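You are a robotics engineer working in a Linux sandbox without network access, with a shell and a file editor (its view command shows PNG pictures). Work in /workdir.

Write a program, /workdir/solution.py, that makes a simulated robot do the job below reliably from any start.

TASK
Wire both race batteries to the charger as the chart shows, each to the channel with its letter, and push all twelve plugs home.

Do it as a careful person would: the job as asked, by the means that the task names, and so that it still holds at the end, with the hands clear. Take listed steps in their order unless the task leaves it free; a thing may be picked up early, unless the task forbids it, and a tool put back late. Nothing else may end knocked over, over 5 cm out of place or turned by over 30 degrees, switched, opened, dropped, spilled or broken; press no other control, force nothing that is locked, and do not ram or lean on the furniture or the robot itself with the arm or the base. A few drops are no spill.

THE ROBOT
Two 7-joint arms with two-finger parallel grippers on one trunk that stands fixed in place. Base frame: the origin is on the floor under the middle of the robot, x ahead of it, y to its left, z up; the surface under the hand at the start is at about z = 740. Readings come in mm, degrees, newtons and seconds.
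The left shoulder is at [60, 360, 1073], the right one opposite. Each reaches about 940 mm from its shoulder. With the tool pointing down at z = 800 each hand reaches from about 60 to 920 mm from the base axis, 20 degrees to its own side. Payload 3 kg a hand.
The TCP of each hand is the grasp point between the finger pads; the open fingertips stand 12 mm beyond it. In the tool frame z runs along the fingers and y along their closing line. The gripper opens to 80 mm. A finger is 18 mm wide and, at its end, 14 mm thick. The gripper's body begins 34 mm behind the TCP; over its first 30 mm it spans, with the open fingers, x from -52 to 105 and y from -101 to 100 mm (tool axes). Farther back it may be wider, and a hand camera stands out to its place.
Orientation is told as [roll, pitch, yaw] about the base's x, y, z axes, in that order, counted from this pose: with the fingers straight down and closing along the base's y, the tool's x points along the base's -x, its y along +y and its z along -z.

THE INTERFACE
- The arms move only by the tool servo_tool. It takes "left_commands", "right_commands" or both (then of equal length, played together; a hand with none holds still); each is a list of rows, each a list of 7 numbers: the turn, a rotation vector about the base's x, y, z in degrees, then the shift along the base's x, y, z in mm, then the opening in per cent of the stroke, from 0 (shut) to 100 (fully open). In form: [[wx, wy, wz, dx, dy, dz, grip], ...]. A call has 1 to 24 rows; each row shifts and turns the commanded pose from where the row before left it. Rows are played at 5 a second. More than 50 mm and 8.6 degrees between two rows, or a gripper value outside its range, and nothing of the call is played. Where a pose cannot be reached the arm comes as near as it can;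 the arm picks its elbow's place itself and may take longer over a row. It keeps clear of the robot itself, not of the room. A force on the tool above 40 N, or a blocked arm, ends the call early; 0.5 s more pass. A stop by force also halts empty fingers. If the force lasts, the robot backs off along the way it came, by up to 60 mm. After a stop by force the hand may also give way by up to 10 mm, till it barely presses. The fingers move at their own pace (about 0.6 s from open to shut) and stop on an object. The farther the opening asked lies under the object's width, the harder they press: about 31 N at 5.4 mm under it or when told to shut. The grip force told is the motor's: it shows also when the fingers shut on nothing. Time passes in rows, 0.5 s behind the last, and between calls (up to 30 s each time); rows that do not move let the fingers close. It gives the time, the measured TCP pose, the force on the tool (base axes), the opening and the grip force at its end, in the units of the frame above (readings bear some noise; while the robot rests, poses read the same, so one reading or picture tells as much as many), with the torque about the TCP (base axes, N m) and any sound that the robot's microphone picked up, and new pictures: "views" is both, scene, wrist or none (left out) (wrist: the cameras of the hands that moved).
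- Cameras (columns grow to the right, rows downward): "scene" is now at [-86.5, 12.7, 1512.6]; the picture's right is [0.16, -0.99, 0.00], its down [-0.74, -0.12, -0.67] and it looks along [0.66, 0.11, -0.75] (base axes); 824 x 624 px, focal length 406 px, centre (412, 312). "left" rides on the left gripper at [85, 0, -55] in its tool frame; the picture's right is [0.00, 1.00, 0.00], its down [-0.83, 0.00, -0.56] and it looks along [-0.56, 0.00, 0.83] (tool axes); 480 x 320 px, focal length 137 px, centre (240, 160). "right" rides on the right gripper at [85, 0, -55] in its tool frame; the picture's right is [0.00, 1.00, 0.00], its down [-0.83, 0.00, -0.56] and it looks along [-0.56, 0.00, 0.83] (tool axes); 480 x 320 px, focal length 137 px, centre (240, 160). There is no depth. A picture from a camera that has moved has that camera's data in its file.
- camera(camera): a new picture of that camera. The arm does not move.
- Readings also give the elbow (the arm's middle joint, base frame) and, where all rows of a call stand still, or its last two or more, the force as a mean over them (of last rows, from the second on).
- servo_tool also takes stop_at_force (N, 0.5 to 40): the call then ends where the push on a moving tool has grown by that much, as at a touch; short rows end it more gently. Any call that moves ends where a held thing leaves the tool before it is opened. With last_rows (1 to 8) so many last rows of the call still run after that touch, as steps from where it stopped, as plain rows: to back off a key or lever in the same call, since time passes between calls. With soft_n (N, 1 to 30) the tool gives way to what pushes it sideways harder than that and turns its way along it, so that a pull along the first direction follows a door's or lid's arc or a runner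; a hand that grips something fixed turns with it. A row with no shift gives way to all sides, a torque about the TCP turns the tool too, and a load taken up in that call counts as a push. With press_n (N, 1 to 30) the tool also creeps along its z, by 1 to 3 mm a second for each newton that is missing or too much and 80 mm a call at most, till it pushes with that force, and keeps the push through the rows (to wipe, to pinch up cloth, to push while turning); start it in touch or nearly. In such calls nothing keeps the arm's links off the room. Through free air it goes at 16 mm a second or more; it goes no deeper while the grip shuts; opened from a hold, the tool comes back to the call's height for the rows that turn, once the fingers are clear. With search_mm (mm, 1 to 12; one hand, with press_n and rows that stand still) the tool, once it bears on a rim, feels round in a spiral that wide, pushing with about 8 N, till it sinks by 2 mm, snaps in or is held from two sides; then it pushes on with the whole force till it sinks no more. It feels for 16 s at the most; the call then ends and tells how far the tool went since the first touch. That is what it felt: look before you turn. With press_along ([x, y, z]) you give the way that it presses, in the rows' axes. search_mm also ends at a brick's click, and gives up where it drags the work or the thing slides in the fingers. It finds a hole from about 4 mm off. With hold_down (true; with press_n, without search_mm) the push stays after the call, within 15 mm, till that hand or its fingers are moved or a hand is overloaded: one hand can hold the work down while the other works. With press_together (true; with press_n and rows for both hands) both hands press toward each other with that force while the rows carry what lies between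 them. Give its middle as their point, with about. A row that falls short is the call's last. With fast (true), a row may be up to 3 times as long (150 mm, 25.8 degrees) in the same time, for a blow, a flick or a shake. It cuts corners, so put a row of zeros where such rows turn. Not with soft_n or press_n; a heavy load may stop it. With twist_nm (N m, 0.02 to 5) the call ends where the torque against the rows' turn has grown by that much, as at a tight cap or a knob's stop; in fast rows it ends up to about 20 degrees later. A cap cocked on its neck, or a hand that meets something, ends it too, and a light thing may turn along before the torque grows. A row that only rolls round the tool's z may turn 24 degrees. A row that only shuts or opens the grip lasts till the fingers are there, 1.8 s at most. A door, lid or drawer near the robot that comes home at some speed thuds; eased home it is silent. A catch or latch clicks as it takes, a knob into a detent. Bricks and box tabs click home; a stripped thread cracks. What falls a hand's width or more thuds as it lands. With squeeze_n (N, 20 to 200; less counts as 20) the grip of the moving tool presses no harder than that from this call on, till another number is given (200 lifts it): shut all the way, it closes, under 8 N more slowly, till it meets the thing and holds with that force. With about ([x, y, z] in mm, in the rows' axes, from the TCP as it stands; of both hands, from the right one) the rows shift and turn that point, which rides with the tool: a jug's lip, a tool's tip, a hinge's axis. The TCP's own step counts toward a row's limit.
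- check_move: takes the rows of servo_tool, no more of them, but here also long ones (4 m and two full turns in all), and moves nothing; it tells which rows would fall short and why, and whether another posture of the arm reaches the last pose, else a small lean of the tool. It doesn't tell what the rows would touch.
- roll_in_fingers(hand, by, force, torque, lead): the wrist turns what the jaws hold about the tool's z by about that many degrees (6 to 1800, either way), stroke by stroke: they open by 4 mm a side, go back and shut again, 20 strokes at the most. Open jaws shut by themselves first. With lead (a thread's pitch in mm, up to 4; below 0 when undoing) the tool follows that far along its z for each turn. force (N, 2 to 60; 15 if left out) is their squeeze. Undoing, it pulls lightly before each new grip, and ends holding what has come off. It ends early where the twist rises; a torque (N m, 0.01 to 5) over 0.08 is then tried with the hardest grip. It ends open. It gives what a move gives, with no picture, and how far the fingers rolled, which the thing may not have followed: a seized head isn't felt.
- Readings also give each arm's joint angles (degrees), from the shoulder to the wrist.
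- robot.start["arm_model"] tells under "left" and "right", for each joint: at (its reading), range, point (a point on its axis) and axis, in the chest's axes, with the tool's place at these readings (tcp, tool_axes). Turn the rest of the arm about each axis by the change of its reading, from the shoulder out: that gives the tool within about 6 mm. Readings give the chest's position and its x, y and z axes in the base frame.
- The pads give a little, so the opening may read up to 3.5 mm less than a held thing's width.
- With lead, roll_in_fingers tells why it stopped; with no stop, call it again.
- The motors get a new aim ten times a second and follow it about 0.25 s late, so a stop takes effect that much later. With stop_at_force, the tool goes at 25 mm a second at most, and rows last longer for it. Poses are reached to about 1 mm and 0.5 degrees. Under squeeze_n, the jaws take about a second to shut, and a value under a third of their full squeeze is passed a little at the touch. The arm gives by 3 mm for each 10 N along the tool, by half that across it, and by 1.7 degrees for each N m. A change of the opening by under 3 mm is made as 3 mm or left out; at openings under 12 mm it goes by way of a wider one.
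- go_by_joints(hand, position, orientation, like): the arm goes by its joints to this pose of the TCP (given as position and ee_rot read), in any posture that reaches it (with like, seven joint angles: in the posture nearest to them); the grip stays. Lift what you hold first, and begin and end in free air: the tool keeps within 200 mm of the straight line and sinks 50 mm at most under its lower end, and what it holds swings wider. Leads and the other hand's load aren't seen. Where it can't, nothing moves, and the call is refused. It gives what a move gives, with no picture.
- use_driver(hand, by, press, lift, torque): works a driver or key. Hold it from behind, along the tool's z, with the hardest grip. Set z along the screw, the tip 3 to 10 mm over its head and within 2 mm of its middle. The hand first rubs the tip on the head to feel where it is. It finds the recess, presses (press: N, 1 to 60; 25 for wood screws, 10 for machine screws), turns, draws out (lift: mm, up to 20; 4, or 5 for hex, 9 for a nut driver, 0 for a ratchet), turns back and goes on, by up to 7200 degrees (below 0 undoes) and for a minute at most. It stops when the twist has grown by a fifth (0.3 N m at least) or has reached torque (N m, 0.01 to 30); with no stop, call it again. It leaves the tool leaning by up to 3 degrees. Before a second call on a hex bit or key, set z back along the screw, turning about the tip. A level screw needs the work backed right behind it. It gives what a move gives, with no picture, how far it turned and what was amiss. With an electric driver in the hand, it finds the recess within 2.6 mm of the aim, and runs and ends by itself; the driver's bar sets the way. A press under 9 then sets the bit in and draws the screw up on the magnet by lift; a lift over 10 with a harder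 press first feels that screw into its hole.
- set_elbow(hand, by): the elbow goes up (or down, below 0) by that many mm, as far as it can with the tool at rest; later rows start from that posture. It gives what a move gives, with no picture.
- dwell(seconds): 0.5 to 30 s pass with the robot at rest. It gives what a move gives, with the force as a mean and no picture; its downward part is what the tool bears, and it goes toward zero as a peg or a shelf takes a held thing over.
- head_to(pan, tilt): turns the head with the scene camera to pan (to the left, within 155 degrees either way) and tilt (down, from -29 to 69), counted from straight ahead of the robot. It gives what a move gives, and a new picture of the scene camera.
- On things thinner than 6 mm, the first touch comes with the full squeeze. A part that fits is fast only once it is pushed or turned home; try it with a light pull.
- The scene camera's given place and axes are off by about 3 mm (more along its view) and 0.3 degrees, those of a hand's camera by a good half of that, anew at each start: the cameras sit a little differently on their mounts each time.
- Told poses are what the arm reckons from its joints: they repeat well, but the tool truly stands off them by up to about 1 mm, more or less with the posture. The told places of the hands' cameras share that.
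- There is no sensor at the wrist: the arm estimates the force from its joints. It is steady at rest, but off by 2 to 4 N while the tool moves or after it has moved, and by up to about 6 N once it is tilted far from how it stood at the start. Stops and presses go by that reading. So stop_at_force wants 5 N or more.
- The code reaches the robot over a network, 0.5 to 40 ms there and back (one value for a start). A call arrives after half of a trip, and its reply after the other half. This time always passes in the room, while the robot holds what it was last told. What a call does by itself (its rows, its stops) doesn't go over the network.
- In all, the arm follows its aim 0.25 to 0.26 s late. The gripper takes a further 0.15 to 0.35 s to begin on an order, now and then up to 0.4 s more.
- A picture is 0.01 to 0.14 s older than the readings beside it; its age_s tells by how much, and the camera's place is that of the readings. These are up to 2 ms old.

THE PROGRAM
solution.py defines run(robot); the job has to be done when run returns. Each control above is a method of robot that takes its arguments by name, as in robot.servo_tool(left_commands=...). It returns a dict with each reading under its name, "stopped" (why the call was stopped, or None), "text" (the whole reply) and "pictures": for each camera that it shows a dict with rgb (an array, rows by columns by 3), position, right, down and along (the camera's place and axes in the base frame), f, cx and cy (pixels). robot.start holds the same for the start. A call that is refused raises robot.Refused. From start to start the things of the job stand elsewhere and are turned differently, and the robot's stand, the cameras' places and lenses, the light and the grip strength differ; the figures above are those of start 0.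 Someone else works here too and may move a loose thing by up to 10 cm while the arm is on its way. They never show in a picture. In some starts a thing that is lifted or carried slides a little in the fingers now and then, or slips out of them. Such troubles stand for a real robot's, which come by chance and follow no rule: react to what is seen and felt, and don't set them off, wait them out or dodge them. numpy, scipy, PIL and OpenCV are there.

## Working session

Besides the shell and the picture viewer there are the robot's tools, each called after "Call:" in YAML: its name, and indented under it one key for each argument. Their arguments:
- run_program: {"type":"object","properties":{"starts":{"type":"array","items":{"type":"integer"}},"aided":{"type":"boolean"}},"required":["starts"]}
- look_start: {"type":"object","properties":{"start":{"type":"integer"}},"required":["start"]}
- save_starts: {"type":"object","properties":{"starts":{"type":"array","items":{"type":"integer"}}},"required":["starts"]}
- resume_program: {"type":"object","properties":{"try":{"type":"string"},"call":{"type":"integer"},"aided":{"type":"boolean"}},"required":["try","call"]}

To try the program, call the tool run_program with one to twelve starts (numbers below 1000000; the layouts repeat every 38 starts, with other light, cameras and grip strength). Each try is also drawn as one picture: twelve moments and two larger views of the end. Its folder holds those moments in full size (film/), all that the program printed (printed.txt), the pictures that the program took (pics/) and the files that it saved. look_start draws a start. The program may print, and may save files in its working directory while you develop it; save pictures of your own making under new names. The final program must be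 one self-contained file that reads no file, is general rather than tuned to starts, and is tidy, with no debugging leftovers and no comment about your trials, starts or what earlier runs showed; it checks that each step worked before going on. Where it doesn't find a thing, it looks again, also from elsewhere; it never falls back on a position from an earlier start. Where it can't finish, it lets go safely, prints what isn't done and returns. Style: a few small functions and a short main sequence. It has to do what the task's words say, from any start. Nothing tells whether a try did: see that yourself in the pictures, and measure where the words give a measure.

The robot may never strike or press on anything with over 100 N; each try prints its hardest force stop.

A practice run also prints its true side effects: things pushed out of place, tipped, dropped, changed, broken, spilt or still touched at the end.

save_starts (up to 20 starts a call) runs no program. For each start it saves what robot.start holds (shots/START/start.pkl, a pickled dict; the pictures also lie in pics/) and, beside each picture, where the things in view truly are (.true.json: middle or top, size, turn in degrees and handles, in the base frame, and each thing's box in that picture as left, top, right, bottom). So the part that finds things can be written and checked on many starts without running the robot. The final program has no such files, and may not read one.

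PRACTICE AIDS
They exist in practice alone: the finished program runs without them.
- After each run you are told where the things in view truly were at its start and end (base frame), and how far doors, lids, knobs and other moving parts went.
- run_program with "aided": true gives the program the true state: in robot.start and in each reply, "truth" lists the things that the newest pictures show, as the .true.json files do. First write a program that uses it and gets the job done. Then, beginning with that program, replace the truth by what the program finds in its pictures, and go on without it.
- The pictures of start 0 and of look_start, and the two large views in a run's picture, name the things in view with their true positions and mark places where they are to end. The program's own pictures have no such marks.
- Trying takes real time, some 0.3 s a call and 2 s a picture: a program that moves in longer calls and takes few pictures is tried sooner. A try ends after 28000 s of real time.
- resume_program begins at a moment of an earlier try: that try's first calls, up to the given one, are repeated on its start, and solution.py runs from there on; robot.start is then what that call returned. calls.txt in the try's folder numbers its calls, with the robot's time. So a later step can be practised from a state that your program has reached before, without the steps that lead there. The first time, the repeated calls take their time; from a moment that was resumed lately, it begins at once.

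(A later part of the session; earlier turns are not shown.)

Call:
run_program:
  starts: [1,2,3,4,5,8,9,10]
  aided: true

```text
start 1: the program ran to its end; ended at 509 s after 324 calls; force stops 0; side effects: none; picture: runs/031_start1/film.png
truly, at the start (base frame, mm): red lead middle [588.0, 271.0, 752.0]; red plug middle [569.0, 177.0, 754.0], turned -179.0 degrees; red plug middle [611.0, 178.0, 754.0], turned -179.0 degrees; white lead middle [686.0, 272.0, 752.0]; white plug middle [667.0, 181.0, 754.0], turned -179.0 degrees; white plug middle [709.0, 182.0, 754.0], turned -179.0 degrees; black lead middle [784.0, 274.0, 752.0]; black plug middle [765.0, 180.0, 754.0], turned -179.0 degrees; black plug middle [807.0, 180.0, 754.0], turned -179.0 degrees; black lead middle [597.0, -345.0, 752.0]; black plug middle [574.0, -252.0, 754.0], turned 1.0 degrees; black plug middle [616.0, -251.0, 754.0], turned 1.0 degrees; red lead middle [695.0, -344.0, 752.0]; red plug middle [672.0, -251.0, 754.0], turned 1.0 degrees; red plug middle [714.0, -250.0, 754.0], turned 1.0 degrees; white lead middle [792.0, -343.0, 752.0]
truly, at the end (base frame, mm): red lead middle [583.0, 117.0, 767.0]; red plug middle [552.0, 249.0, 761.0], turned -142.0 degrees; red plug middle [715.0, 55.0, 781.0], turned 90.0 degrees; white lead middle [606.0, -25.0, 801.0]; white plug middle [712.0, -9.0, 781.0], turned -90.0 degrees; white plug middle [606.0, 27.0, 787.0], turned 0.0 degrees; black lead middle [774.0, 266.0, 752.0]; black plug middle [742.0, 176.0, 755.0], turned 171.0 degrees; black plug middle [761.0, 174.0, 754.0], turned 158.0 degrees; black lead middle [593.0, -343.0, 752.0]; black plug middle [572.0, -251.0, 754.0], turned -1.0 degrees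; black plug middle [611.0, -249.0, 754.0], turned 1.0 degrees; red lead middle [698.0, -344.0, 752.0]; red plug middle [664.0, -250.0, 754.0], turned 2.0 degrees; red plug middle [752.0, -254.0, 756.0], turned -21.0 degrees; white lead middle [789.0, -341.0, 752.0]
b 0.87 (49 213 5) h-99 p-0 e(1 1 -1)
plan ('A', 'A', 'red') (20, False, 0.0, 0, 0.0) [-86. 105.  42.] [90. 67.  0.] False
  see#45 472.9 r 0.28 (-145 287 6) h90 p1 e(-3 2 -6)
red plug of A: the plug is not where it was seen
follow 482.1 4 [0.1 0.1 0. ] 0.0
  see#46 482.1 
  see#47 486.5 r 0.96 (-146 288 6) h88 p-0 e(-4 2 -7) | b 0.87 (67 212 5) h-113 p-0 e(-1 1 0) | b 0.86 (49 214 5) h-99 p-0 e(1 1 -1)
   unreachable left hand would fall short: row 8, 9 (row 8: joint 5 at its end (1 is at the shoulder); short by 11.0 mm and 6
plan ('A', 'A', 'red') (20, False, 0.0, 0, 0.0) [-93. 102.  42.] [135.  67.   0.] False
  see#48 496.3 r 0.24 (-145 287 7) h89 p2 e(-3 2 -5)
red plug of A: the plug is not where it was seen
follow 505.6 6 [ 0.2 -0.   0. ] 0.0
  see#49 505.6 
home: 3 missing: [('A', 'A', 'red'), ('A', 'A', 'black'), ('B', 'B', 'red'), ('B', 'B', 'black'), ('B', 'B', 'white'), ('charger', 'A', 'black'), ('charger', 'B', 'red'), ('charger', 'B', 'black'), ('charger', 'B', 'white')]

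start 2: the program ran to its end; ended at 470 s after 281 calls; force stops 0; side effects: none; picture: runs/031_start2/film.png
truly, at the start (base frame, mm): red lead middle [589.0, 257.0, 752.0]; red plug middle [568.0, 163.0, 754.0], turned 180.0 degrees; red plug middle [610.0, 163.0, 754.0], turned 180.0 degrees; white lead middle [687.0, 257.0, 752.0]; white plug middle [666.0, 166.0, 754.0], turned 180.0 degrees; white plug middle [708.0, 166.0, 754.0], turned 180.0 degrees; black lead middle [785.0, 256.0, 752.0]; black plug middle [764.0, 163.0, 754.0], turned 180.0 degrees; black plug middle [806.0, 163.0, 754.0], turned 180.0 degrees; black lead middle [588.0, -360.0, 752.0]; black plug middle [567.0, -266.0, 754.0], turned 0.0 degrees; black plug middle [609.0, -266.0, 754.0], turned 0.0 degrees; red lead middle [686.0, -360.0, 752.0]; red plug middle [665.0, -266.0, 754.0], turned 0.0 degrees; red plug middle [707.0, -266.0, 754.0], turned 0.0 degrees; white lead middle [784.0, -360.0, 752.0]
truly, at the end (base frame, mm): red lead middle [589.0, 257.0, 752.0]; red plug middle [570.0, 163.0, 754.0], turned -179.0 degrees; red plug middle [611.0, 164.0, 754.0], turned -180.0 degrees; white lead middle [689.0, 258.0, 752.0]; white plug middle [667.0, 167.0, 754.0], turned 180.0 degrees; white plug middle [709.0, 167.0, 754.0], turned -180.0 degrees; black lead middle [787.0, 258.0, 752.0]; black plug middle [766.0, 164.0, 754.0], turned -179.0 degrees; black plug middle [807.0, 164.0, 754.0], turned 180.0 degrees; black lead middle [594.0, -111.0, 803.0]; black plug middle [704.0, -110.0, 781.0], turned -90.0 degrees; black plug middle [596.0, -181.0, 784.0], turned 178.0 degrees; red lead middle [561.0, -98.0, 741.0]; red plug middle [704.0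, -78.0, 781.0], turned -90.0 degrees; red plug middle [500.0, -107.0, 612.0], turned 177.0 degrees; white lead middle [760.0, -347.0, 752.0]
9 -435 -0)
plan ('B', 'B', 'black') (20, False, 0.0, 0, 0.0) [ -86. -141.   42.] [-90.  67.   0.] False
  see#52 425.2 b 0.75 (-27 -187 4) h-12 p-5 e(-1 -0 -3)
   gripped 430.2 11.2 [-0.3  0.  -0.3]
  see#53 440.9 
   held: truth-want [ 0. -1. -1.] tilt 3 yaw 179.0
   entered 443.1 depth 0.7 [ 0.1  0.5 13.3]
  ! right 452.4 heard None row 3 (right hand): it sank and bears again, or is held from two sides; th [ 595.4 -189.1  795.5] [3.2 2.4 4. ]
   searched 452.4 depth 7.9 [-0.4  1.4  6.1] [3.7 0.3 1.9]
     step [-0.4  1.4  6.1] [ 1.1 -0.1  8.7]
     step [-0.3  1.2  5.5] [-1.6 -1.3 17.2]
     step [-0.4  1.1  4.8] [-1.8 -0.6 18.2]
     step [0.2 0.7 1.1] [-0.8 -1.9 11.4]
   pushed 456.0 True [0.1 0.7 1.2] 11.2
follow 467.9 6 [-1.2 -0.5  0. ] -0.2
  see#54 467.9 
home: 3 missing: [('A', 'A', 'red'), ('A', 'A', 'black'), ('A', 'A', 'white'), ('B', 'B', 'red'), ('B', 'B', 'white'), ('charger', 'A', 'red'), ('charger', 'A', 'black'), ('charger', 'A', 'white'), ('charger', 'B', 'white')]

start 3: the program ran to its end; ended at 379 s after 240 calls; force stops 0; side effects: none; picture: runs/031_start3/film.png
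truly, at the start (base frame, mm): red lead middle [614.0, 287.0, 752.0]; red plug middle [593.0, 193.0, 754.0], turned -180.0 degrees; red plug middle [635.0, 193.0, 754.0], turned -180.0 degrees; white lead middle [712.0, 287.0, 752.0]; white plug middle [691.0, 196.0, 754.0], turned -180.0 degrees; white plug middle [733.0, 196.0, 754.0], turned -180.0 degrees; black lead middle [810.0, 287.0, 752.0]; black plug middle [789.0, 193.0, 754.0], turned -180.0 degrees; black plug middle [831.0, 193.0, 754.0], turned -180.0 degrees; black lead middle [615.0, -330.0, 752.0]; black plug middle [594.0, -236.0, 754.0], turned 0.0 degrees; black plug middle [636.0, -236.0, 754.0], turned 0.0 degrees; red lead middle [713.0, -330.0, 752.0]; red plug middle [692.0, -236.0, 754.0], turned 0.0 degrees; red plug middle [734.0, -236.0, 754.0], turned 0.0 degrees; white lead middle [811.0, -329.0, 752.0]
truly, at the end (base frame, mm): red lead middle [616.0, 54.0, 797.0]; red plug middle [732.0, 70.0, 781.0], turned -90.0 degrees; red plug middle [624.0, 75.0, 784.0], turned 3.0 degrees; white lead middle [616.0, 2.0, 776.0]; white plug middle [729.0, 6.0, 781.0], turned -89.0 degrees; white plug middle [623.0, 44.0, 787.0], turned -1.0 degrees; black lead middle [616.0, 24.0, 789.0]; black plug middle [732.0, 38.0, 781.0], turned -91.0 degrees; black plug middle [623.0, 11.0, 784.0], turned 88.0 degrees; black lead middle [616.0, -329.0, 752.0]; black plug middle [595.0, -236.0, 754.0], turned 0.0 degrees; black plug middle [638.0, -236.0, 754.0], turned -1.0 degrees; red lead middle [713.0, -330.0, 752.0]; red plug middle [693.0, -236.0, 754.0], turned -1.0 degrees; red plug middle [735.0, -236.0, 754.0], turned -1.0 degrees; white lead middle [811.0, -330.0, 752.0]
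('A', 'A', 'red') (20, False, 0.0, 0, 0.0) [-86. 105.  42.] [90. 67.  0.] False
  see#25 335.1 r 0.82 (-32 208 5) h30 p-2 e(-1 0 -1)
   gripped 342.2 11.3 [-1.3  0.   0. ]
  see#26 351.9 
   held: truth-want [-0.  0. -1.] tilt 3 yaw 4.0
   entered 354.2 depth -0.2 [-0.1 -0.7 14.2]
  ! left 357.9 heard None row 3 (left hand): it sank and bears again, or is held from two sides; the [624.1  83.7 796.8] [ 1.8 -3.2 -0.6]
   searched 357.9 depth 6.8 [-0.1 -1.4  7.2] [ 0.4 -1.8  2.6]
     step [-0.1 -1.3  7.1] [-2.  -0.3 10.1]
     step [-0.1 -1.2  6.7] [-2.9  0.  12.2]
     step [ 0.  -1.3  6.2] [-3.2  0.3 14.4]
     step [ 0.  -1.2  5.7] [-4.1  0.4 16.6]
     step [ 0.1 -1.2  5. ] [-5.1  0.6 18.9]
     step [ 0.3 -1.1  1.4] [-4.6  0.8 13.7]
   pushed 363.1 True [ 0.2 -1.2  1.5] 11.3
follow 376.1 5 [ 0.1 -0.3  0. ] 0.0
  see#27 376.1 
home: 6 missing: [('B', 'B', 'red'), ('B', 'B', 'black'), ('B', 'B', 'white'), ('charger', 'B', 'red'), ('charger', 'B', 'black'), ('charger', 'B', 'white')]

start 4: the program ran to its end; ended at 339 s after 205 calls; force stops 0; side effects: none; picture: runs/031_start4/film.png
truly, at the start (base frame, mm): red lead middle [649.0, 338.0, 752.0]; red plug middle [630.0, 244.0, 754.0], turned -179.0 degrees; red plug middle [672.0, 245.0, 754.0], turned -179.0 degrees; white lead middle [747.0, 340.0, 752.0]; white plug middle [728.0, 249.0, 754.0], turned -179.0 degrees; white plug middle [770.0, 250.0, 754.0], turned -179.0 degrees; black lead middle [845.0, 342.0, 752.0]; black plug middle [826.0, 248.0, 754.0], turned -179.0 degrees; black plug middle [868.0, 249.0, 754.0], turned -179.0 degrees; black lead middle [661.0, -278.0, 752.0]; black plug middle [638.0, -185.0, 754.0], turned 1.0 degrees; black plug middle [680.0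, -184.0, 754.0], turned 1.0 degrees; red lead middle [759.0, -276.0, 752.0]; red plug middle [736.0, -183.0, 754.0], turned 1.0 degrees; red plug middle [778.0, -182.0, 754.0], turned 1.0 degrees; white lead middle [857.0, -274.0, 752.0]
truly, at the end (base frame, mm): red lead middle [649.0, 338.0, 752.0]; red plug middle [630.0, 244.0, 754.0], turned -178.0 degrees; red plug middle [672.0, 245.0, 754.0], turned -178.0 degrees; white lead middle [747.0, 340.0, 752.0]; white plug middle [728.0, 249.0, 754.0], turned -179.0 degrees; white plug middle [770.0, 250.0, 754.0], turned -178.0 degrees; black lead middle [845.0, 342.0, 752.0]; black plug middle [826.0, 248.0, 754.0], turned -179.0 degrees; black plug middle [868.0, 249.0, 754.0], turned -179.0 degrees; black lead middle [660.0, -278.0, 752.0]; black plug middle [639.0, -185.0, 754.0], turned 1.0 degrees; black plug middle [660.0, -187.0, 754.0], turned 17.0 degrees; red lead middle [659.0, -55.0, 774.0]; red plug middle [769.0, 4.0, 781.0], turned -88.0 degrees; red plug middle [658.0, -160.0, 759.0], turned -128.0 degrees; white lead middle [676.0, -18.0, 800.0]
[-0.4 -0.3  0. ] -0.1
  see#26 289.6 
  see#27 295.8 r 1.03 (-97 -189 5) h-59 p0 e(-3 2 -4) | b 0.96 (-114 -215 5) h91 p0 e(-0 -0 1) | b 0.97 (-94 -217 6) h108 p0 e(-2 1 1)
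black plug of B: the plug lies where it cannot be gripped
follow 304.1 6 [-0.3  0.1  0. ] -0.1
  see#28 304.1 
  see#29 310.4 r 1.04 (-97 -189 6) h-59 p0 e(-2 2 -4) | b 0.95 (-94 -218 5) h108 p0 e(-1 0 1) | b 0.94 (-114 -215 6) h91 p0 e(0 0 1)
black plug of B: the plug lies where it cannot be gripped
follow 318.2 6 [-0.3 -0.   0. ] -0.1
  see#30 318.2 
  see#31 324.2 r 1.04 (-97 -189 6) h-59 p0 e(-2 2 -4) | b 0.97 (-94 -218 5) h108 p0 e(-1 -0 1) | b 0.98 (-114 -215 5) h90 p0 e(-0 0 1)
black plug of B: the plug lies where it cannot be gripped
follow 336.0 5 [-0.1 -0.2  0. ] -0.0
  see#32 336.0 
home: 3 missing: [('A', 'A', 'red'), ('A', 'A', 'black'), ('A', 'A', 'white'), ('B', 'B', 'red'), ('B', 'B', 'black'), ('charger', 'A', 'red'), ('charger', 'A', 'black'), ('charger', 'A', 'white'), ('charger', 'B', 'black')]

start 5: the program ran to its end; ended at 482 s after 285 calls; force stops 0; side effects: none; picture: runs/031_start5/film.png
truly, at the start (base frame, mm): red lead middle [650.0, 284.0, 752.0]; red plug middle [629.0, 191.0, 754.0], turned -180.0 degrees; red plug middle [671.0, 191.0, 754.0], turned 180.0 degrees; white lead middle [748.0, 284.0, 752.0]; white plug middle [727.0, 194.0, 754.0], turned -180.0 degrees; white plug middle [769.0, 194.0, 754.0], turned 180.0 degrees; black lead middle [846.0, 284.0, 752.0]; black plug middle [825.0, 190.0, 754.0], turned -180.0 degrees; black plug middle [867.0, 190.0, 754.0], turned 180.0 degrees; black lead middle [651.0, -332.0, 752.0]; black plug middle [629.0, -238.0, 754.0], turned 0.0 degrees; black plug middle [671.0, -239.0, 754.0], turned 0.0 degrees; red lead middle [748.0, -332.0, 752.0]; red plug middle [727.0, -239.0, 754.0], turned 0.0 degrees; red plug middle [769.0, -239.0, 754.0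], turned 0.0 degrees; white lead middle [846.0, -332.0, 752.0]
truly, at the end (base frame, mm): red lead middle [648.0, 55.0, 791.0]; red plug middle [763.0, 69.0, 781.0], turned -90.0 degrees; red plug middle [656.0, 73.0, 784.0], turned 4.0 degrees; white lead middle [655.0, 5.0, 777.0]; white plug middle [761.0, 3.0, 781.0], turned -85.0 degrees; white plug middle [661.0, 42.0, 789.0], turned -2.0 degrees; black lead middle [681.0, 46.0, 798.0]; black plug middle [764.0, 37.0, 781.0], turned -90.0 degrees; black plug middle [656.0, 9.0, 784.0], turned 4.0 degrees; black lead middle [651.0, -332.0, 752.0]; black plug middle [629.0, -238.0, 754.0], turned 0.0 degrees; black plug middle [671.0, -238.0, 754.0], turned 0.0 degrees; red lead middle [749.0, -332.0, 752.0]; red plug middle [728.0, -238.0, 754.0], turned 0.0 degrees; red plug middle [769.0, -238.0, 754.0], turned 0.0 degrees; white lead middle [846.0, -332.0, 752.0]
9 r 1.11 (-33 209 6) h32 p0 e(-1 -1 -0)
plan ('A', 'A', 'red') (20, False, 0.0, 0, 0.0) [-86. 105.  42.] [90. 67.  0.] False
  see#30 442.1 r 0.89 (-33 209 6) h32 p-1 e(-1 -1 0)
   gripped 446.6 11.5 [-0.2  0.  -0.1]
  see#31 456.2 
   held: truth-want [ 1. -0. -1.] tilt 4 yaw 7.0
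   entered 458.7 depth 0.6 [ 0.4 -0.3 13.4]
  ! left 461.7 heard None row 3 (left hand): it sank and bears again, or is held from two sides; the [656.1  81.7 796.9] [ 0.3 -1.1  1.6]
   searched 461.7 depth 8.0 [-0.7 -0.5  6. ] [-0.4 -0.6  2.9]
     step [-0.6 -0.5  6. ] [-2.5  0.4  8.7]
     step [-0.7 -0.4  4.9] [-4.2  0.4 14. ]
     step [-0.7 -0.3  4.5] [-5.3  1.3 15.2]
     step [-0.4 -0.6  3.8] [-5.9  1.6 17.8]
     step [-0.6 -0.3  0.2] [-1.7 -0.3 12. ]
   pushed 466.1 True [-0.5 -0.4  0.2] 11.1
follow 478.9 5 [-0.4 -0.4  0. ] 0.2
  see#32 478.9 
home: 6 missing: [('B', 'B', 'red'), ('B', 'B', 'black'), ('B', 'B', 'white'), ('charger', 'B', 'red'), ('charger', 'B', 'black'), ('charger', 'B', 'white')]

start 8: the program ran to its end; ended at 499 s after 326 calls; force stops 0; side effects: none; picture: runs/031_start8/film.png
truly, at the start (base frame, mm): red lead middle [595.0, 294.0, 752.0]; red plug middle [574.0, 200.0, 754.0], turned 179.0 degrees; red plug middle [616.0, 200.0, 754.0], turned 179.0 degrees; white lead middle [693.0, 293.0, 752.0]; white plug middle [672.0, 202.0, 754.0], turned 179.0 degrees; white plug middle [714.0, 202.0, 754.0], turned 179.0 degrees; black lead middle [791.0, 292.0, 752.0]; black plug middle [770.0, 198.0, 754.0], turned 179.0 degrees; black plug middle [812.0, 198.0, 754.0], turned 179.0 degrees; black lead middle [590.0, -323.0, 752.0]; black plug middle [569.0, -229.0, 754.0], turned -1.0 degrees; black plug middle [612.0, -229.0, 754.0], turned -1.0 degrees; red lead middle [688.0, -324.0, 752.0]; red plug middle [667.0, -230.0, 754.0], turned -1.0 degrees; red plug middle [709.0, -230.0, 754.0], turned -1.0 degrees; white lead middle [786.0, -324.0, 752.0]
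truly, at the end (base frame, mm): red lead middle [607.0, 307.0, 752.0]; red plug middle [586.0, 213.0, 754.0], turned -180.0 degrees; red plug middle [628.0, 213.0, 754.0], turned 179.0 degrees; white lead middle [706.0, 307.0, 752.0]; white plug middle [684.0, 216.0, 754.0], turned 179.0 degrees; white plug middle [727.0, 216.0, 754.0], turned 179.0 degrees; black lead middle [805.0, 308.0, 752.0]; black plug middle [782.0, 214.0, 754.0], turned 179.0 degrees; black plug middle [825.0, 214.0, 754.0], turned 179.0 degrees; black lead middle [614.0, -104.0, 802.0]; black plug middle [722.0, -60.0, 781.0], turned -90.0 degrees; black plug middle [614.0, -132.0, 784.0], turned -179.0 degrees; red lead middle [620.0, -39.0, 807.0]; red plug middle [722.0, -28.0, 781.0], turned -90.0 degrees; red plug middle [614.0, -68.0, 784.0], turned 106.0 degrees; white lead middle [606.0, -83.0, 791.0]
ep [-5.   0.  -0.1] [-8.4 -0.7  2.3]
     step [-1.7  0.1 -0.1] [-6.8 -0.7  0.5]
     step [0.2 0.1 0.1] [-12.1  -1.    3.3]
   pushed 431.3 True [0.2 0.1 0. ] 11.2
follow 445.3 3 [-0.5 -0.2  0. ] -0.2
  see#30 445.3 
  see#31 449.8 b 1.00 (24 -188 5) h-24 p-0 e(-1 -1 -0)
plan ('B', 'B', 'black') (20, False, 0.0, 30, 0.0) [ -86. -141.   42.] [-90.  67.   0.] False
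  see#32 456.5 b 0.79 (23 -188 6) h-23 p3 e(-1 -0 -0)
   gripped 464.3 11.2 [0.1 0.  0.5]
  see#33 475.6 
   held: truth-want [ 0.  1. -4.] tilt 3 yaw -180.0
   entered 478.7 depth 4.4 [-0.4  0.4  9.6]
     step [-0.4  0.3  9.6] [-2.  -0.8  8.7]
     step [-0.3  0.   8.7] [-3.4 -1.  13.4]
     step [-0.3  0.   8.3] [-4.2 -1.  14.5]
     step [-0.   0.1  4.8] [-2.7  0.   6.4]
   pushed 482.4 True [-0.   0.2  4.9] 11.2
follow 495.8 4 [-0.4  0.4  0. ] -0.3
  see#34 495.8 
home: 6 missing: [('A', 'A', 'red'), ('A', 'A', 'black'), ('A', 'A', 'white'), ('charger', 'A', 'red'), ('charger', 'A', 'black'), ('charger', 'A', 'white')]

start 9: the program ran to its end; ended at 389 s after 246 calls; force stops 0; side effects: none; picture: runs/031_start9/film.png
truly, at the start (base frame, mm): red lead middle [601.0, 362.0, 752.0]; red plug middle [580.0, 268.0, 754.0], turned 180.0 degrees; red plug middle [622.0, 268.0, 754.0], turned 180.0 degrees; white lead middle [699.0, 362.0, 752.0]; white plug middle [678.0, 271.0, 754.0], turned 180.0 degrees; white plug middle [720.0, 271.0, 754.0], turned 180.0 degrees; black lead middle [797.0, 361.0, 752.0]; black plug middle [776.0, 268.0, 754.0], turned 180.0 degrees; black plug middle [818.0, 268.0, 754.0], turned 180.0 degrees; black lead middle [601.0, -255.0, 752.0]; black plug middle [579.0, -161.0, 754.0], turned 0.0 degrees; black plug middle [621.0, -161.0, 754.0], turned 0.0 degrees; red lead middle [699.0, -255.0, 752.0]; red plug middle [677.0, -161.0, 754.0], turned 0.0 degrees; red plug middle [719.0, -161.0, 754.0], turned 0.0 degrees; white lead middle [796.0, -255.0, 752.0]
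truly, at the end (base frame, mm): red lead middle [608.0, 114.0, 798.0]; red plug middle [716.0, 145.0, 781.0], turned -90.0 degrees; red plug middle [608.0, 150.0, 785.0], turned -1.0 degrees; white lead middle [625.0, 171.0, 767.0]; white plug middle [713.0, 81.0, 781.0], turned -92.0 degrees; white plug middle [695.0, 261.0, 755.0], turned -68.0 degrees; black lead middle [644.0, 51.0, 789.0]; black plug middle [715.0, 113.0, 781.0], turned -90.0 degrees; black plug middle [609.0, 85.0, 784.0], turned 75.0 degrees; black lead middle [601.0, -255.0, 752.0]; black plug middle [580.0, -161.0, 754.0], turned 0.0 degrees; black plug middle [622.0, -161.0, 754.0], turned 0.0 degrees; red lead middle [699.0, -255.0, 752.0]; red plug middle [678.0, -161.0, 754.0], turned 0.0 degrees; red plug middle [720.0, -161.0, 754.0], turned 0.0 degrees; white lead middle [796.0, -255.0, 752.0]
1.0
follow 338.5 4 [-0.6  0.5  0. ] -0.0
  see#28 338.5 
  see#29 342.9 r 1.01 (-32 208 6) h31 p-0 e(-3 -2 1) | w 0.95 (5 193 5) h11 p0 e(-1 -1 1)
plan ('A', 'A', 'red') (30, False, 0.0, 0, 3) [-86. 105.  46.] [90. 57.  0.] False
  see#30 350.3 r 0.76 (-32 208 5) h31 p-2 e(-3 -2 -0)
   gripped 355.1 10.8 [-0.8 -0.  -1. ]
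  see#31 364.7 
   held: truth-want [ 1. -1. -3.] tilt 4 yaw 1.0
   entered 368.3 depth 5.8 [-0.3  0.2  8.2]
     step [-0.3  0.3  8.2] [-4.   1.6  7.4]
     step [0.1 0.4 7.8] [-4.1  2.4 14.1]
     step [0.  0.6 7.1] [-3.3  1.6 16.3]
     step [-0.2  0.6  6.5] [-2.8  2.6 19.2]
     step [-0.1  0.7  6. ] [-3.7  2.8 21.3]
     step [0.1 0.9 5.4] [-3.9  3.8 23.7]
     step [0.1 1.6 2.2] [ 1.1  2.4 20.5]
   pushed 374.0 True [0.2 1.3 2.5] 10.8
follow 386.4 6 [-0.7  0.5  0. ] 0.1
  see#32 386.4 
home: 5 missing: [('A', 'A', 'white'), ('B', 'B', 'red'), ('B', 'B', 'black'), ('B', 'B', 'white'), ('charger', 'B', 'red'), ('charger', 'B', 'black'), ('charger', 'B', 'white')]

start 10: the program ran to its end; ended at 347 s after 225 calls; force stops 0; side effects: none; picture: runs/031_start10/film.png
truly, at the start (base frame, mm): red lead middle [601.0, 366.0, 752.0]; red plug middle [581.0, 272.0, 754.0], turned -179.0 degrees; red plug middle [623.0, 273.0, 754.0], turned -179.0 degrees; white lead middle [699.0, 367.0, 752.0]; white plug middle [679.0, 276.0, 754.0], turned -179.0 degrees; white plug middle [721.0, 277.0, 754.0], turned -179.0 degrees; black lead middle [797.0, 369.0, 752.0]; black plug middle [777.0, 275.0, 754.0], turned -179.0 degrees; black plug middle [819.0, 275.0, 754.0], turned -179.0 degrees; black lead middle [610.0, -250.0, 752.0]; black plug middle [587.0, -157.0, 754.0], turned 1.0 degrees; black plug middle [629.0, -156.0, 754.0], turned 1.0 degrees; red lead middle [708.0, -249.0, 752.0]; red plug middle [685.0, -156.0, 754.0], turned 1.0 degrees; red plug middle [727.0, -155.0, 754.0], turned 1.0 degrees; white lead middle [806.0, -247.0, 752.0]
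truly, at the end (base frame, mm): red lead middle [601.0, 366.0, 752.0]; red plug middle [582.0, 272.0, 754.0], turned -179.0 degrees; red plug middle [624.0, 273.0, 754.0], turned -179.0 degrees; white lead middle [699.0, 367.0, 752.0]; white plug middle [679.0, 276.0, 754.0], turned -179.0 degrees; white plug middle [721.0, 277.0, 754.0], turned -179.0 degrees; black lead middle [797.0, 369.0, 752.0]; black plug middle [777.0, 275.0, 754.0], turned -179.0 degrees; black plug middle [819.0, 275.0, 754.0], turned -179.0 degrees; black lead middle [613.0, -41.0, 809.0]; black plug middle [720.0, 0.0, 781.0], turned -89.0 degrees; black plug middle [613.0, -74.0, 784.0], turned 180.0 degrees; red lead middle [611.0, 37.0, 793.0]; red plug middle [719.0, 32.0, 781.0], turned -89.0 degrees; red plug middle [612.0, -10.0, 784.0], turned 104.0 degrees; white lead middle [604.0, -26.0, 790.0]
 [-4.9  0.2  0.1]
   hold 279.2 [ 1.1  1.2 17.8]
     step [-4.4  0.1  0.1] [-9.7 -0.3  3.6]
     step [-3.6  0.1  0.1] [-8.9 -0.9  0.1]
     step [0.2 0.2 0.3] [-7.1  0.8  1.6]
   pushed 282.1 True [0.3 0.2 0.3] 11.1
follow 295.1 4 [ 0.  -0.1  0. ] -0.1
  see#20 295.1 
  see#21 299.6 b 1.11 (2 -217 5) h-40 p0 e(0 1 0)
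plan ('B', 'B', 'black') (15, False, 0.0, -10, 0.0) [ -86. -141.   41.] [-89.  72.   0.] False
  see#22 307.6 b 0.78 (1 -217 6) h-39 p3 e(-0 0 0)
   gripped 314.9 11.1 [ 0.4 -0.   0.2]
  see#23 324.1 
   held: truth-want [-0.  1. -2.] tilt 1 yaw 180.0
   entered 328.0 depth 7.8 [-0.2 -0.8  6.2]
     step [-0.2 -0.9  6.1] [-3.2 -3.   8.6]
     step [-0.3 -0.9  5. ] [-4.7 -3.8 14.1]
     step [-0.2 -1.   1.5] [-3.3 -2.7  7.8]
   pushed 330.9 True [-0.2 -0.9  1.4] 11.1
follow 344.1 4 [0.7 0.4 0. ] 0.1
  see#24 344.1 
home: 6 missing: [('A', 'A', 'red'), ('A', 'A', 'black'), ('A', 'A', 'white'), ('charger', 'A', 'red'), ('charger', 'A', 'black'), ('charger', 'A', 'white')]
```

```bash
cd /workdir; ls; ls dev; wc -l dev/p*.py; cat dev/p6_task.py
```

```text
dev
dev_old1
dev_old2
dev_old3
dev_old4
pics
runs
shots
solution.py
start0
v
build.py
dbg.py
e1.py
e10.py
e2.py
e3.py
e4.py
e5.py
e6.py
e7.py
e8.py
e9.py
geo.py
lib0.py
log.sh
mk.py
mont.py
moved.py
off.py
opts.py
p1_geo.py
p2_view.py
p3_plug.py
p4_hand.py
p5_plan.py
p6_task.py
t1.py
t2.py
t3.py
t_coarse.py
  194 dev/p1_geo.py
  176 dev/p2_view.py
  131 dev/p3_plug.py
  125 dev/p4_hand.py
  127 dev/p5_plan.py
  314 dev/p6_task.py
 1067 total


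# ---------------------------------------------------------------- looking

SURVEY = [(-60, 10, 95, 0, 0), (-50, 40, 75, 60, 0), (-40, 55, 65, 0, -20), (-25, 75, 60, 0, 0), (-50, 95, 75, -70, 0)]
OUTLOOKS = [(0, 170, 125, -90, 20), (-50, 150, 125, 0, 20), (10, 270, 125, -90, 20), (40, 200, 125, 0, 10),
            (-25, 60, 125, 0, 0), (-130, 150, 125, -60, 25)]


def board_pose(hand, bench, x, y, z, yaw, pitch):
    """A pose given for the left hand in the board's frame, mirrored for the right."""
    return np.r_[bench.board.outward([x, hand.sign * y, z]), bench.board.yaw + hand.sign * yaw, pitch, 0]


def park(hand):
    hand.travel(np.array([520.0, 430.0 * hand.sign, TABLE_HEIGHT + 220, -30.0 * hand.sign, 0, 0]), TABLE_HEIGHT + 170)


def find_bench(robot, home):
    for pan, tilt in ((0, 45), (20, 45), (-20, 45), (0, 35), (0, 58)):
        view = View(robot.head_to(pan=pan, tilt=tilt)["pictures"]["scene"])
        batteries = spot_batteries(view, TABLE_HEIGHT + BOARD_THICKNESS)
        if batteries:
            bench = Bench(batteries, home)
            bench.parts["charger"] = Frame(bench.board.outward([33, 0, SOCKET_HEIGHT["charger"]]), bench.board.yaw)
            return bench
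    raise Trouble("the batteries are not to be seen")


def survey(hand, bench):
    """Measure the batteries and the charger with this hand's camera, and the camera's place on the hand."""
    hand.grip, views = 100.0, []
    groups = [[part] for part in bench.parts]
    for pose in SURVEY:
        hand.travel(board_pose(hand, bench, *pose), 0 if views else bench.safe)
        views.append(hand.look())
        if len(views) == 1:
            for part in bench.parts:
                search_part(bench, part, views[0], 32 if part == "charger" else 20)
    fit_parts(bench, groups, views, hand.mount, reach=8.0)
    seen = fit_parts(bench, groups, views, hand.mount, reach=4.0)
    note("survey", hand.clock, seen, hand.mount.round(2), {k: (v.at.round(1).tolist(), round(v.yaw, 1)) for k, v in bench.parts.items()})  #dbg
    if min(seen) < 2:
        raise Trouble("the sockets are not plainly seen")


def follow_board(hand, bench, key):
    """Look at the sockets again, as pushes may have shifted the board or a battery in its tray."""
    hand.grip = 100.0
    y = hand.sign * bench.board.inward(bench.socket(*key).at)[1]
    hand.travel(board_pose(hand, bench, -25, y, 125, 0, 0), bench.safe)
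    view, before, was = hand.look(), dict(bench.parts), bench.socket(*key).at
    for reach in (6.0, 16.0):
        (seen,) = fit_parts(bench, [list(before)], [view], reach=reach)
        if seen > 1:
            break
    if key[0] != "charger":
        fit_parts(bench, [[key[0]]], [view], reach=4.0)
    note("follow", hand.clock, seen, (bench.socket(*key).at - was).round(1), round(bench.parts[key[0]].yaw - before[key[0]].yaw, 1))  #dbg
    if np.linalg.norm(bench.socket(*key).at - was) < 0.8:
        bench.parts = before
    show(view, {}, hand)  #dbg


def locate(hand, bench, key):
    """A loose plug of this socket's colour, the view that shows it, and boxes round the other loose plugs."""
    colour = key[2]
    hand.grip = 100.0
    for outlook in OUTLOOKS:
        hand.travel(board_pose(hand, bench, *outlook), bench.safe)
        view = hand.look()
        centre = bench.board.outward([-20, hand.sign * 160, 0])
        loose = {name: find_plugs(view, bench, name, centre, 240) for name in COLOURS}
        show(view, loose, hand)  #dbg
        count = sum((part, *key[1:]) not in bench.home for part in (key[1], "charger"))
        plugs = [plug for _, plug in sorted(loose[colour], key=lambda found: -found[0])][:count]
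        if len(plugs) == 2 and hand.sign * plugs[0].inward(plugs[1].at)[1] < 0:
            plugs.reverse()
        if plugs:
            return plugs[0], view, [plug_box(plug, name) for name in COLOURS for _, plug in loose[name] if plug is not plugs[0]]
    raise Trouble(f"no loose {colour} plug is to be seen")


# ---------------------------------------------------------------- gripping plugs

CARRY_PACE = 10.0  # mm a row: the lead drags round the battery's corner, and must do so gently


def check_held(hand, widest=12.8):
    if not 8.5 < hand.gap < widest:
        raise Trouble(f"the fingers do not hold the plug squarely (gap {hand.gap} mm)")


def straddle(hand, bench, colour, plug, view, grasp):
    """Look at a plug again from close by and set the open fingers astride it. Returns where it lies."""
    hand.grip = 55.0
    hand.travel(shifted(grasp.pick(hand, plug), 50 * UP), bench.safe)
    close = hand.look()
    seen, scores = fit_plug([view, close], bench, colour, plug)
    show(close, {colour: [(scores[1], seen)]}, hand)  #dbg
    turned = wrap(plug.yaw - seen.yaw)
    if scores[1] < 0.35 or abs(turned) > 20:
        raise Trouble("the plug is not where it was seen")
    plug = swivelled(seen, np.clip(turned, -4, 4) if grasp.skew else 0, -seen.pitch)
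    plug.at[2] = max(bench.mat + PLUG_HALF_HEIGHT, plug.at[2] - 9)
    pick = grasp.pick(hand, plug)
    hand.grip = grasp.gap / 0.8
    hand.settle(shifted(pick, 14 * UP))
    hand.feel(-14 * UP, 8.0, pace=3.0)
    return plug


def lay_down(hand, bench, pose):
    """Set what the fingers hold on the mat, with the tool in this pose."""
    hand.travel(shifted(pose, 10 * UP), bench.mat + (45 if hand.aim[2] < bench.mat + 30 else 90), pace=CARRY_PACE)
    hand.feel(-10 * UP, 6.0, pace=3.0)


def grip(hand, plug, grasp):
    """Close on the plug between the fingers; one that lay askew gets a second squeeze to lie flat.

    Returns by how much the tool misses the grasp, in its own axes.
    """
    if hand.at[2] > grasp.pose(plug)[2] + 1.8:
        raise Crowded("a finger has come down on something")
    hand.jaws(0)
    if grasp.skew or hand.gap > 11.5:
        hand.jaws(hand.gap + 4)
        hand.jaws(0)
    check_held(hand)
    miss = (hand.at - grasp.pose(plug)[:3]) @ hand.axes * [1, 0, 1]
    note("   gripped", hand.clock, hand.gap, miss.round(1))  #dbg
    return miss


# ---------------------------------------------------------------- seating plugs

def stand_by(helper, bench, key):
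    """Wait over the charger's top, as near to this socket as leaves room for the other hand."""
    charger = bench.parts["charger"]
    y = np.clip(CHANNEL_SOCKETS[key[1]][key[2]] + 128 * helper.sign, -100, 100)
    helper.grip = 0.0
    helper.travel(np.r_[charger.outward([40, y, CHARGER_BOX[1][2] + 24]), charger.yaw - 90 * helper.sign, -45, 0], bench.safe + 20)


@contextmanager
def held_down(helper):
    """While this lasts, the waiting hand bears on the charger and draws it back against the push."""
    if helper is None:
        yield
        return
    rest = helper.force
    try:
        if helper.feel(-16 * UP, 5.0, pace=1.5):
            raise Trouble("the charger's top was not felt")
        for depth in (7, 2, 2, 2):
            if not helper.lean(-depth * UP) or (helper.force - rest) @ UP > 17:
                break
        helper.lean([-3.0, 0, 0])
        note("   hold", helper.clock, helper.force - rest)  #dbg
        yield
    finally:
        helper.relax()
        helper.move(shifted(helper.aim, 12 * UP))


def push_in(hand, helper, axis, rest, end):
    """Push a plug that is in its socket on, in steps that give way sideways, till it clicks, sticks or is at the end."""
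    with held_down(helper):
        hand.resync()
        load = np.zeros(3)
        for _ in range(18):
            push = -load @ axis
            if hand.clicked or push > 31 or (hand.at - end) @ axis > 0:
                break
            side = load + push * axis
            if not hand.lean((3.0 if push < 9 else 1.5) * axis + 0.12 * side * max(1 - 3 / (np.linalg.norm(side) + 0.1), 0), helper):
                break
            load = hand.force - rest
            note("     step", (hand.at - end + 4 * axis).round(1), load.round(1))  #dbg
        hand.relax()


def push_home(hand, helper, axis, nose, seat):
    """Push the held plug along the axis till it clicks. If it does not, draw it out again."""
    def depth():
        return (hand.at - seat[:3]) @ axis + nose

    hand.clicked = False
    for search in (5.0, 8.0):
        rest = hand.force
        hand.feel((nose - depth()) * axis, 9.0, pace=1.2)
        touch = depth()
        note("   entered", hand.clock, "depth", round(depth(), 1), (hand.at - seat[:3]).round(1))  #dbg
        if not hand.clicked and (touch < 4.0 or search > 5):
            hand.press(axis, 9.0, search_mm=search)
            note("   searched", hand.clock, "depth", round(depth(), 1), (hand.at - seat[:3]).round(1), (hand.force - rest).round(1))  #dbg
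        if not hand.clicked and depth() > min(touch + 1.8, 4.0):
            sunk = depth() - touch
            push_in(hand, helper, axis, rest, seat[:3] + 4 * axis)
            if not hand.clicked and sunk > 2.4 and depth() < nose + 3:
                note("   regrip", hand.clock, (hand.at - seat[:3]).round(1))  #dbg
                hand.jaws(16)
                hand.move(shifted(hand.aim, -4 * axis))
                hand.jaws(0)
                seat = shifted(seat, -4 * axis)
                push_in(hand, helper, axis, rest, seat[:3] + 7 * axis)
        note("   pushed", hand.clock, hand.clicked, (hand.at - seat[:3]).round(1), hand.gap)  #dbg
        if hand.clicked:
            return True
        spy(hand, None, seat)  #dbg
        hand.relax()
        hand.move(shifted(hand.aim, -(max(depth(), 0) + 6) * axis), pace=3.0)
        spy(hand, None, seat)  #dbg
        if hand.gap < 8.5:
            break
        hand.settle(shifted(seat, -(nose + 6) * axis))
    return False


def insert(hand, helper, bench, key, seat):
    """Carry the held plug to its socket and push it home. Returns whether it clicked."""
    axis, nose = bench.socket(*key).axes[:, 0], NOSE[key[2]]
    before = shifted(seat, -(nose + 6) * axis)
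    over = shifted(before, 45 * UP - 6 * axis)
    lifted = raised(hand.aim, bench.mat + 85)
    ahead = max(bench.board.inward(lifted[:3])[0] + 30, 0) if key[0] == "charger" else 0
    hand.move(lifted, shifted(lifted, -ahead * bench.board.axes[:, 0]), pace=25.0)
    hand.move(over, pace=CARRY_PACE)
    check_held(hand)
    hand.move(shifted(before, -6 * axis), pace=CARRY_PACE)
    hand.settle(before)
    check_held(hand)
    spy(hand, key, seat)  #dbg
    return push_home(hand, helper, axis, nose, seat)


def let_go(hand, bench):
    hand.jaws(RELEASE_GAP)
    hand.feel(-(25 if abs(hand.aim[4]) < 30 else 60) * hand.axes[:, 2], 9.0, pace=5.0)
    hand.rise(bench.safe)


def try_plug(hand, helper, bench, key, facing, direct):
    """Find a plug, grip it and put it home, or else on a better place; if it does not go home, lay it down again."""
    colour = key[2]
    plug, view, clutter = locate(hand, bench, key)
    plan = choose_plan(hand, bench, key, plug, clutter, facing, direct)
    note("plan", key, tuple(plan.grasp.__dict__.values()), bench.board.inward(plan.goal[:3]).round(), plan.goal[3:].round(), plan.detour)  #dbg
    plug = straddle(hand, bench, colour, plug, view, plan.grasp)
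    if plan.detour:
        hand.jaws(0)
        check_held(hand, widest=24.0)
        lay_down(hand, bench, plan.goal)
        return
    miss = grip(hand, plug, plan.grasp)
    pick, seats = hand.aim, [plan.goal]
    if key[0] != "charger" and colour == "white" and hand.gap < 10.5:
        seats = seat_poses(hand, bench, key, replace(plan.grasp, skew=0), facing, rolled=True) + seats
    try:
        if not any(insert(hand, helper, bench, key, shifted(seat, tool_axes(seat) @ miss)) for seat in seats):
            raise Trouble("the plug did not click home")
    except Trouble:
        if hand.gap > 1.5:
            lay_down(hand, bench, pick)
        raise
    bench.home.add(key)
    let_go(hand, bench)


def connect(hand, helper, bench, key):
    shaken, direct = bool(bench.home), True
    for facing in (90, 90, 90, 135, 135, 180, 90)[:OPT.get("tries", 7)]:
        try:
            if shaken:
                follow_board(hand, bench, key)
            if helper:
                stand_by(helper, bench, key)
            try_plug(hand, helper, bench, key, facing, direct)
            shaken, direct = False, True
        except Trouble as trouble:
            print(f"{key[2]} plug of {key[1]}: {trouble}")
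            shaken, direct = True, not isinstance(trouble, Crowded)
        if key in bench.home:
            return
        hand.jaws(26)
        hand.rise(bench.safe)


ORDER = {"A": ("white", "black", "red"), "B": ("red", "white", "black")}


def run(robot):
    hands, home = {"A": Hand(robot, "left"), "B": Hand(robot, "right")}, set()
    for hand in hands.values():
        park(hand)
    rough = find_bench(robot, home)
    benches = {letter: Bench(rough.parts, home) for letter in "AB"}
    for letter in "BA":
        if letter not in OPT.get("sides", "AB"): continue  #dbg
        STATE["bench"] = benches[letter]  #dbg
        survey(hands[letter], benches[letter])
        park(hands[letter])
    for letter, other in ("AB", "BA"):
        if letter not in OPT.get("sides", "AB"): continue  #dbg
        STATE["bench"] = benches[letter]  #dbg
        for colour in OPT.get(letter, ORDER[letter]):
            connect(hands[letter], hands[other], benches[letter], ("charger", letter, colour))
            park(hands[other])
            if ("charger", letter, colour) in home:
                connect(hands[letter], None, benches[letter], (letter, letter, colour))
        follow_board(hands[letter], benches[letter], (letter, letter, "white"))  #dbg
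        park(hands[letter])
    print("home:", len(home), "missing:", [key for part in rough.parts for key in rough.sockets(part) if key not in home])
```

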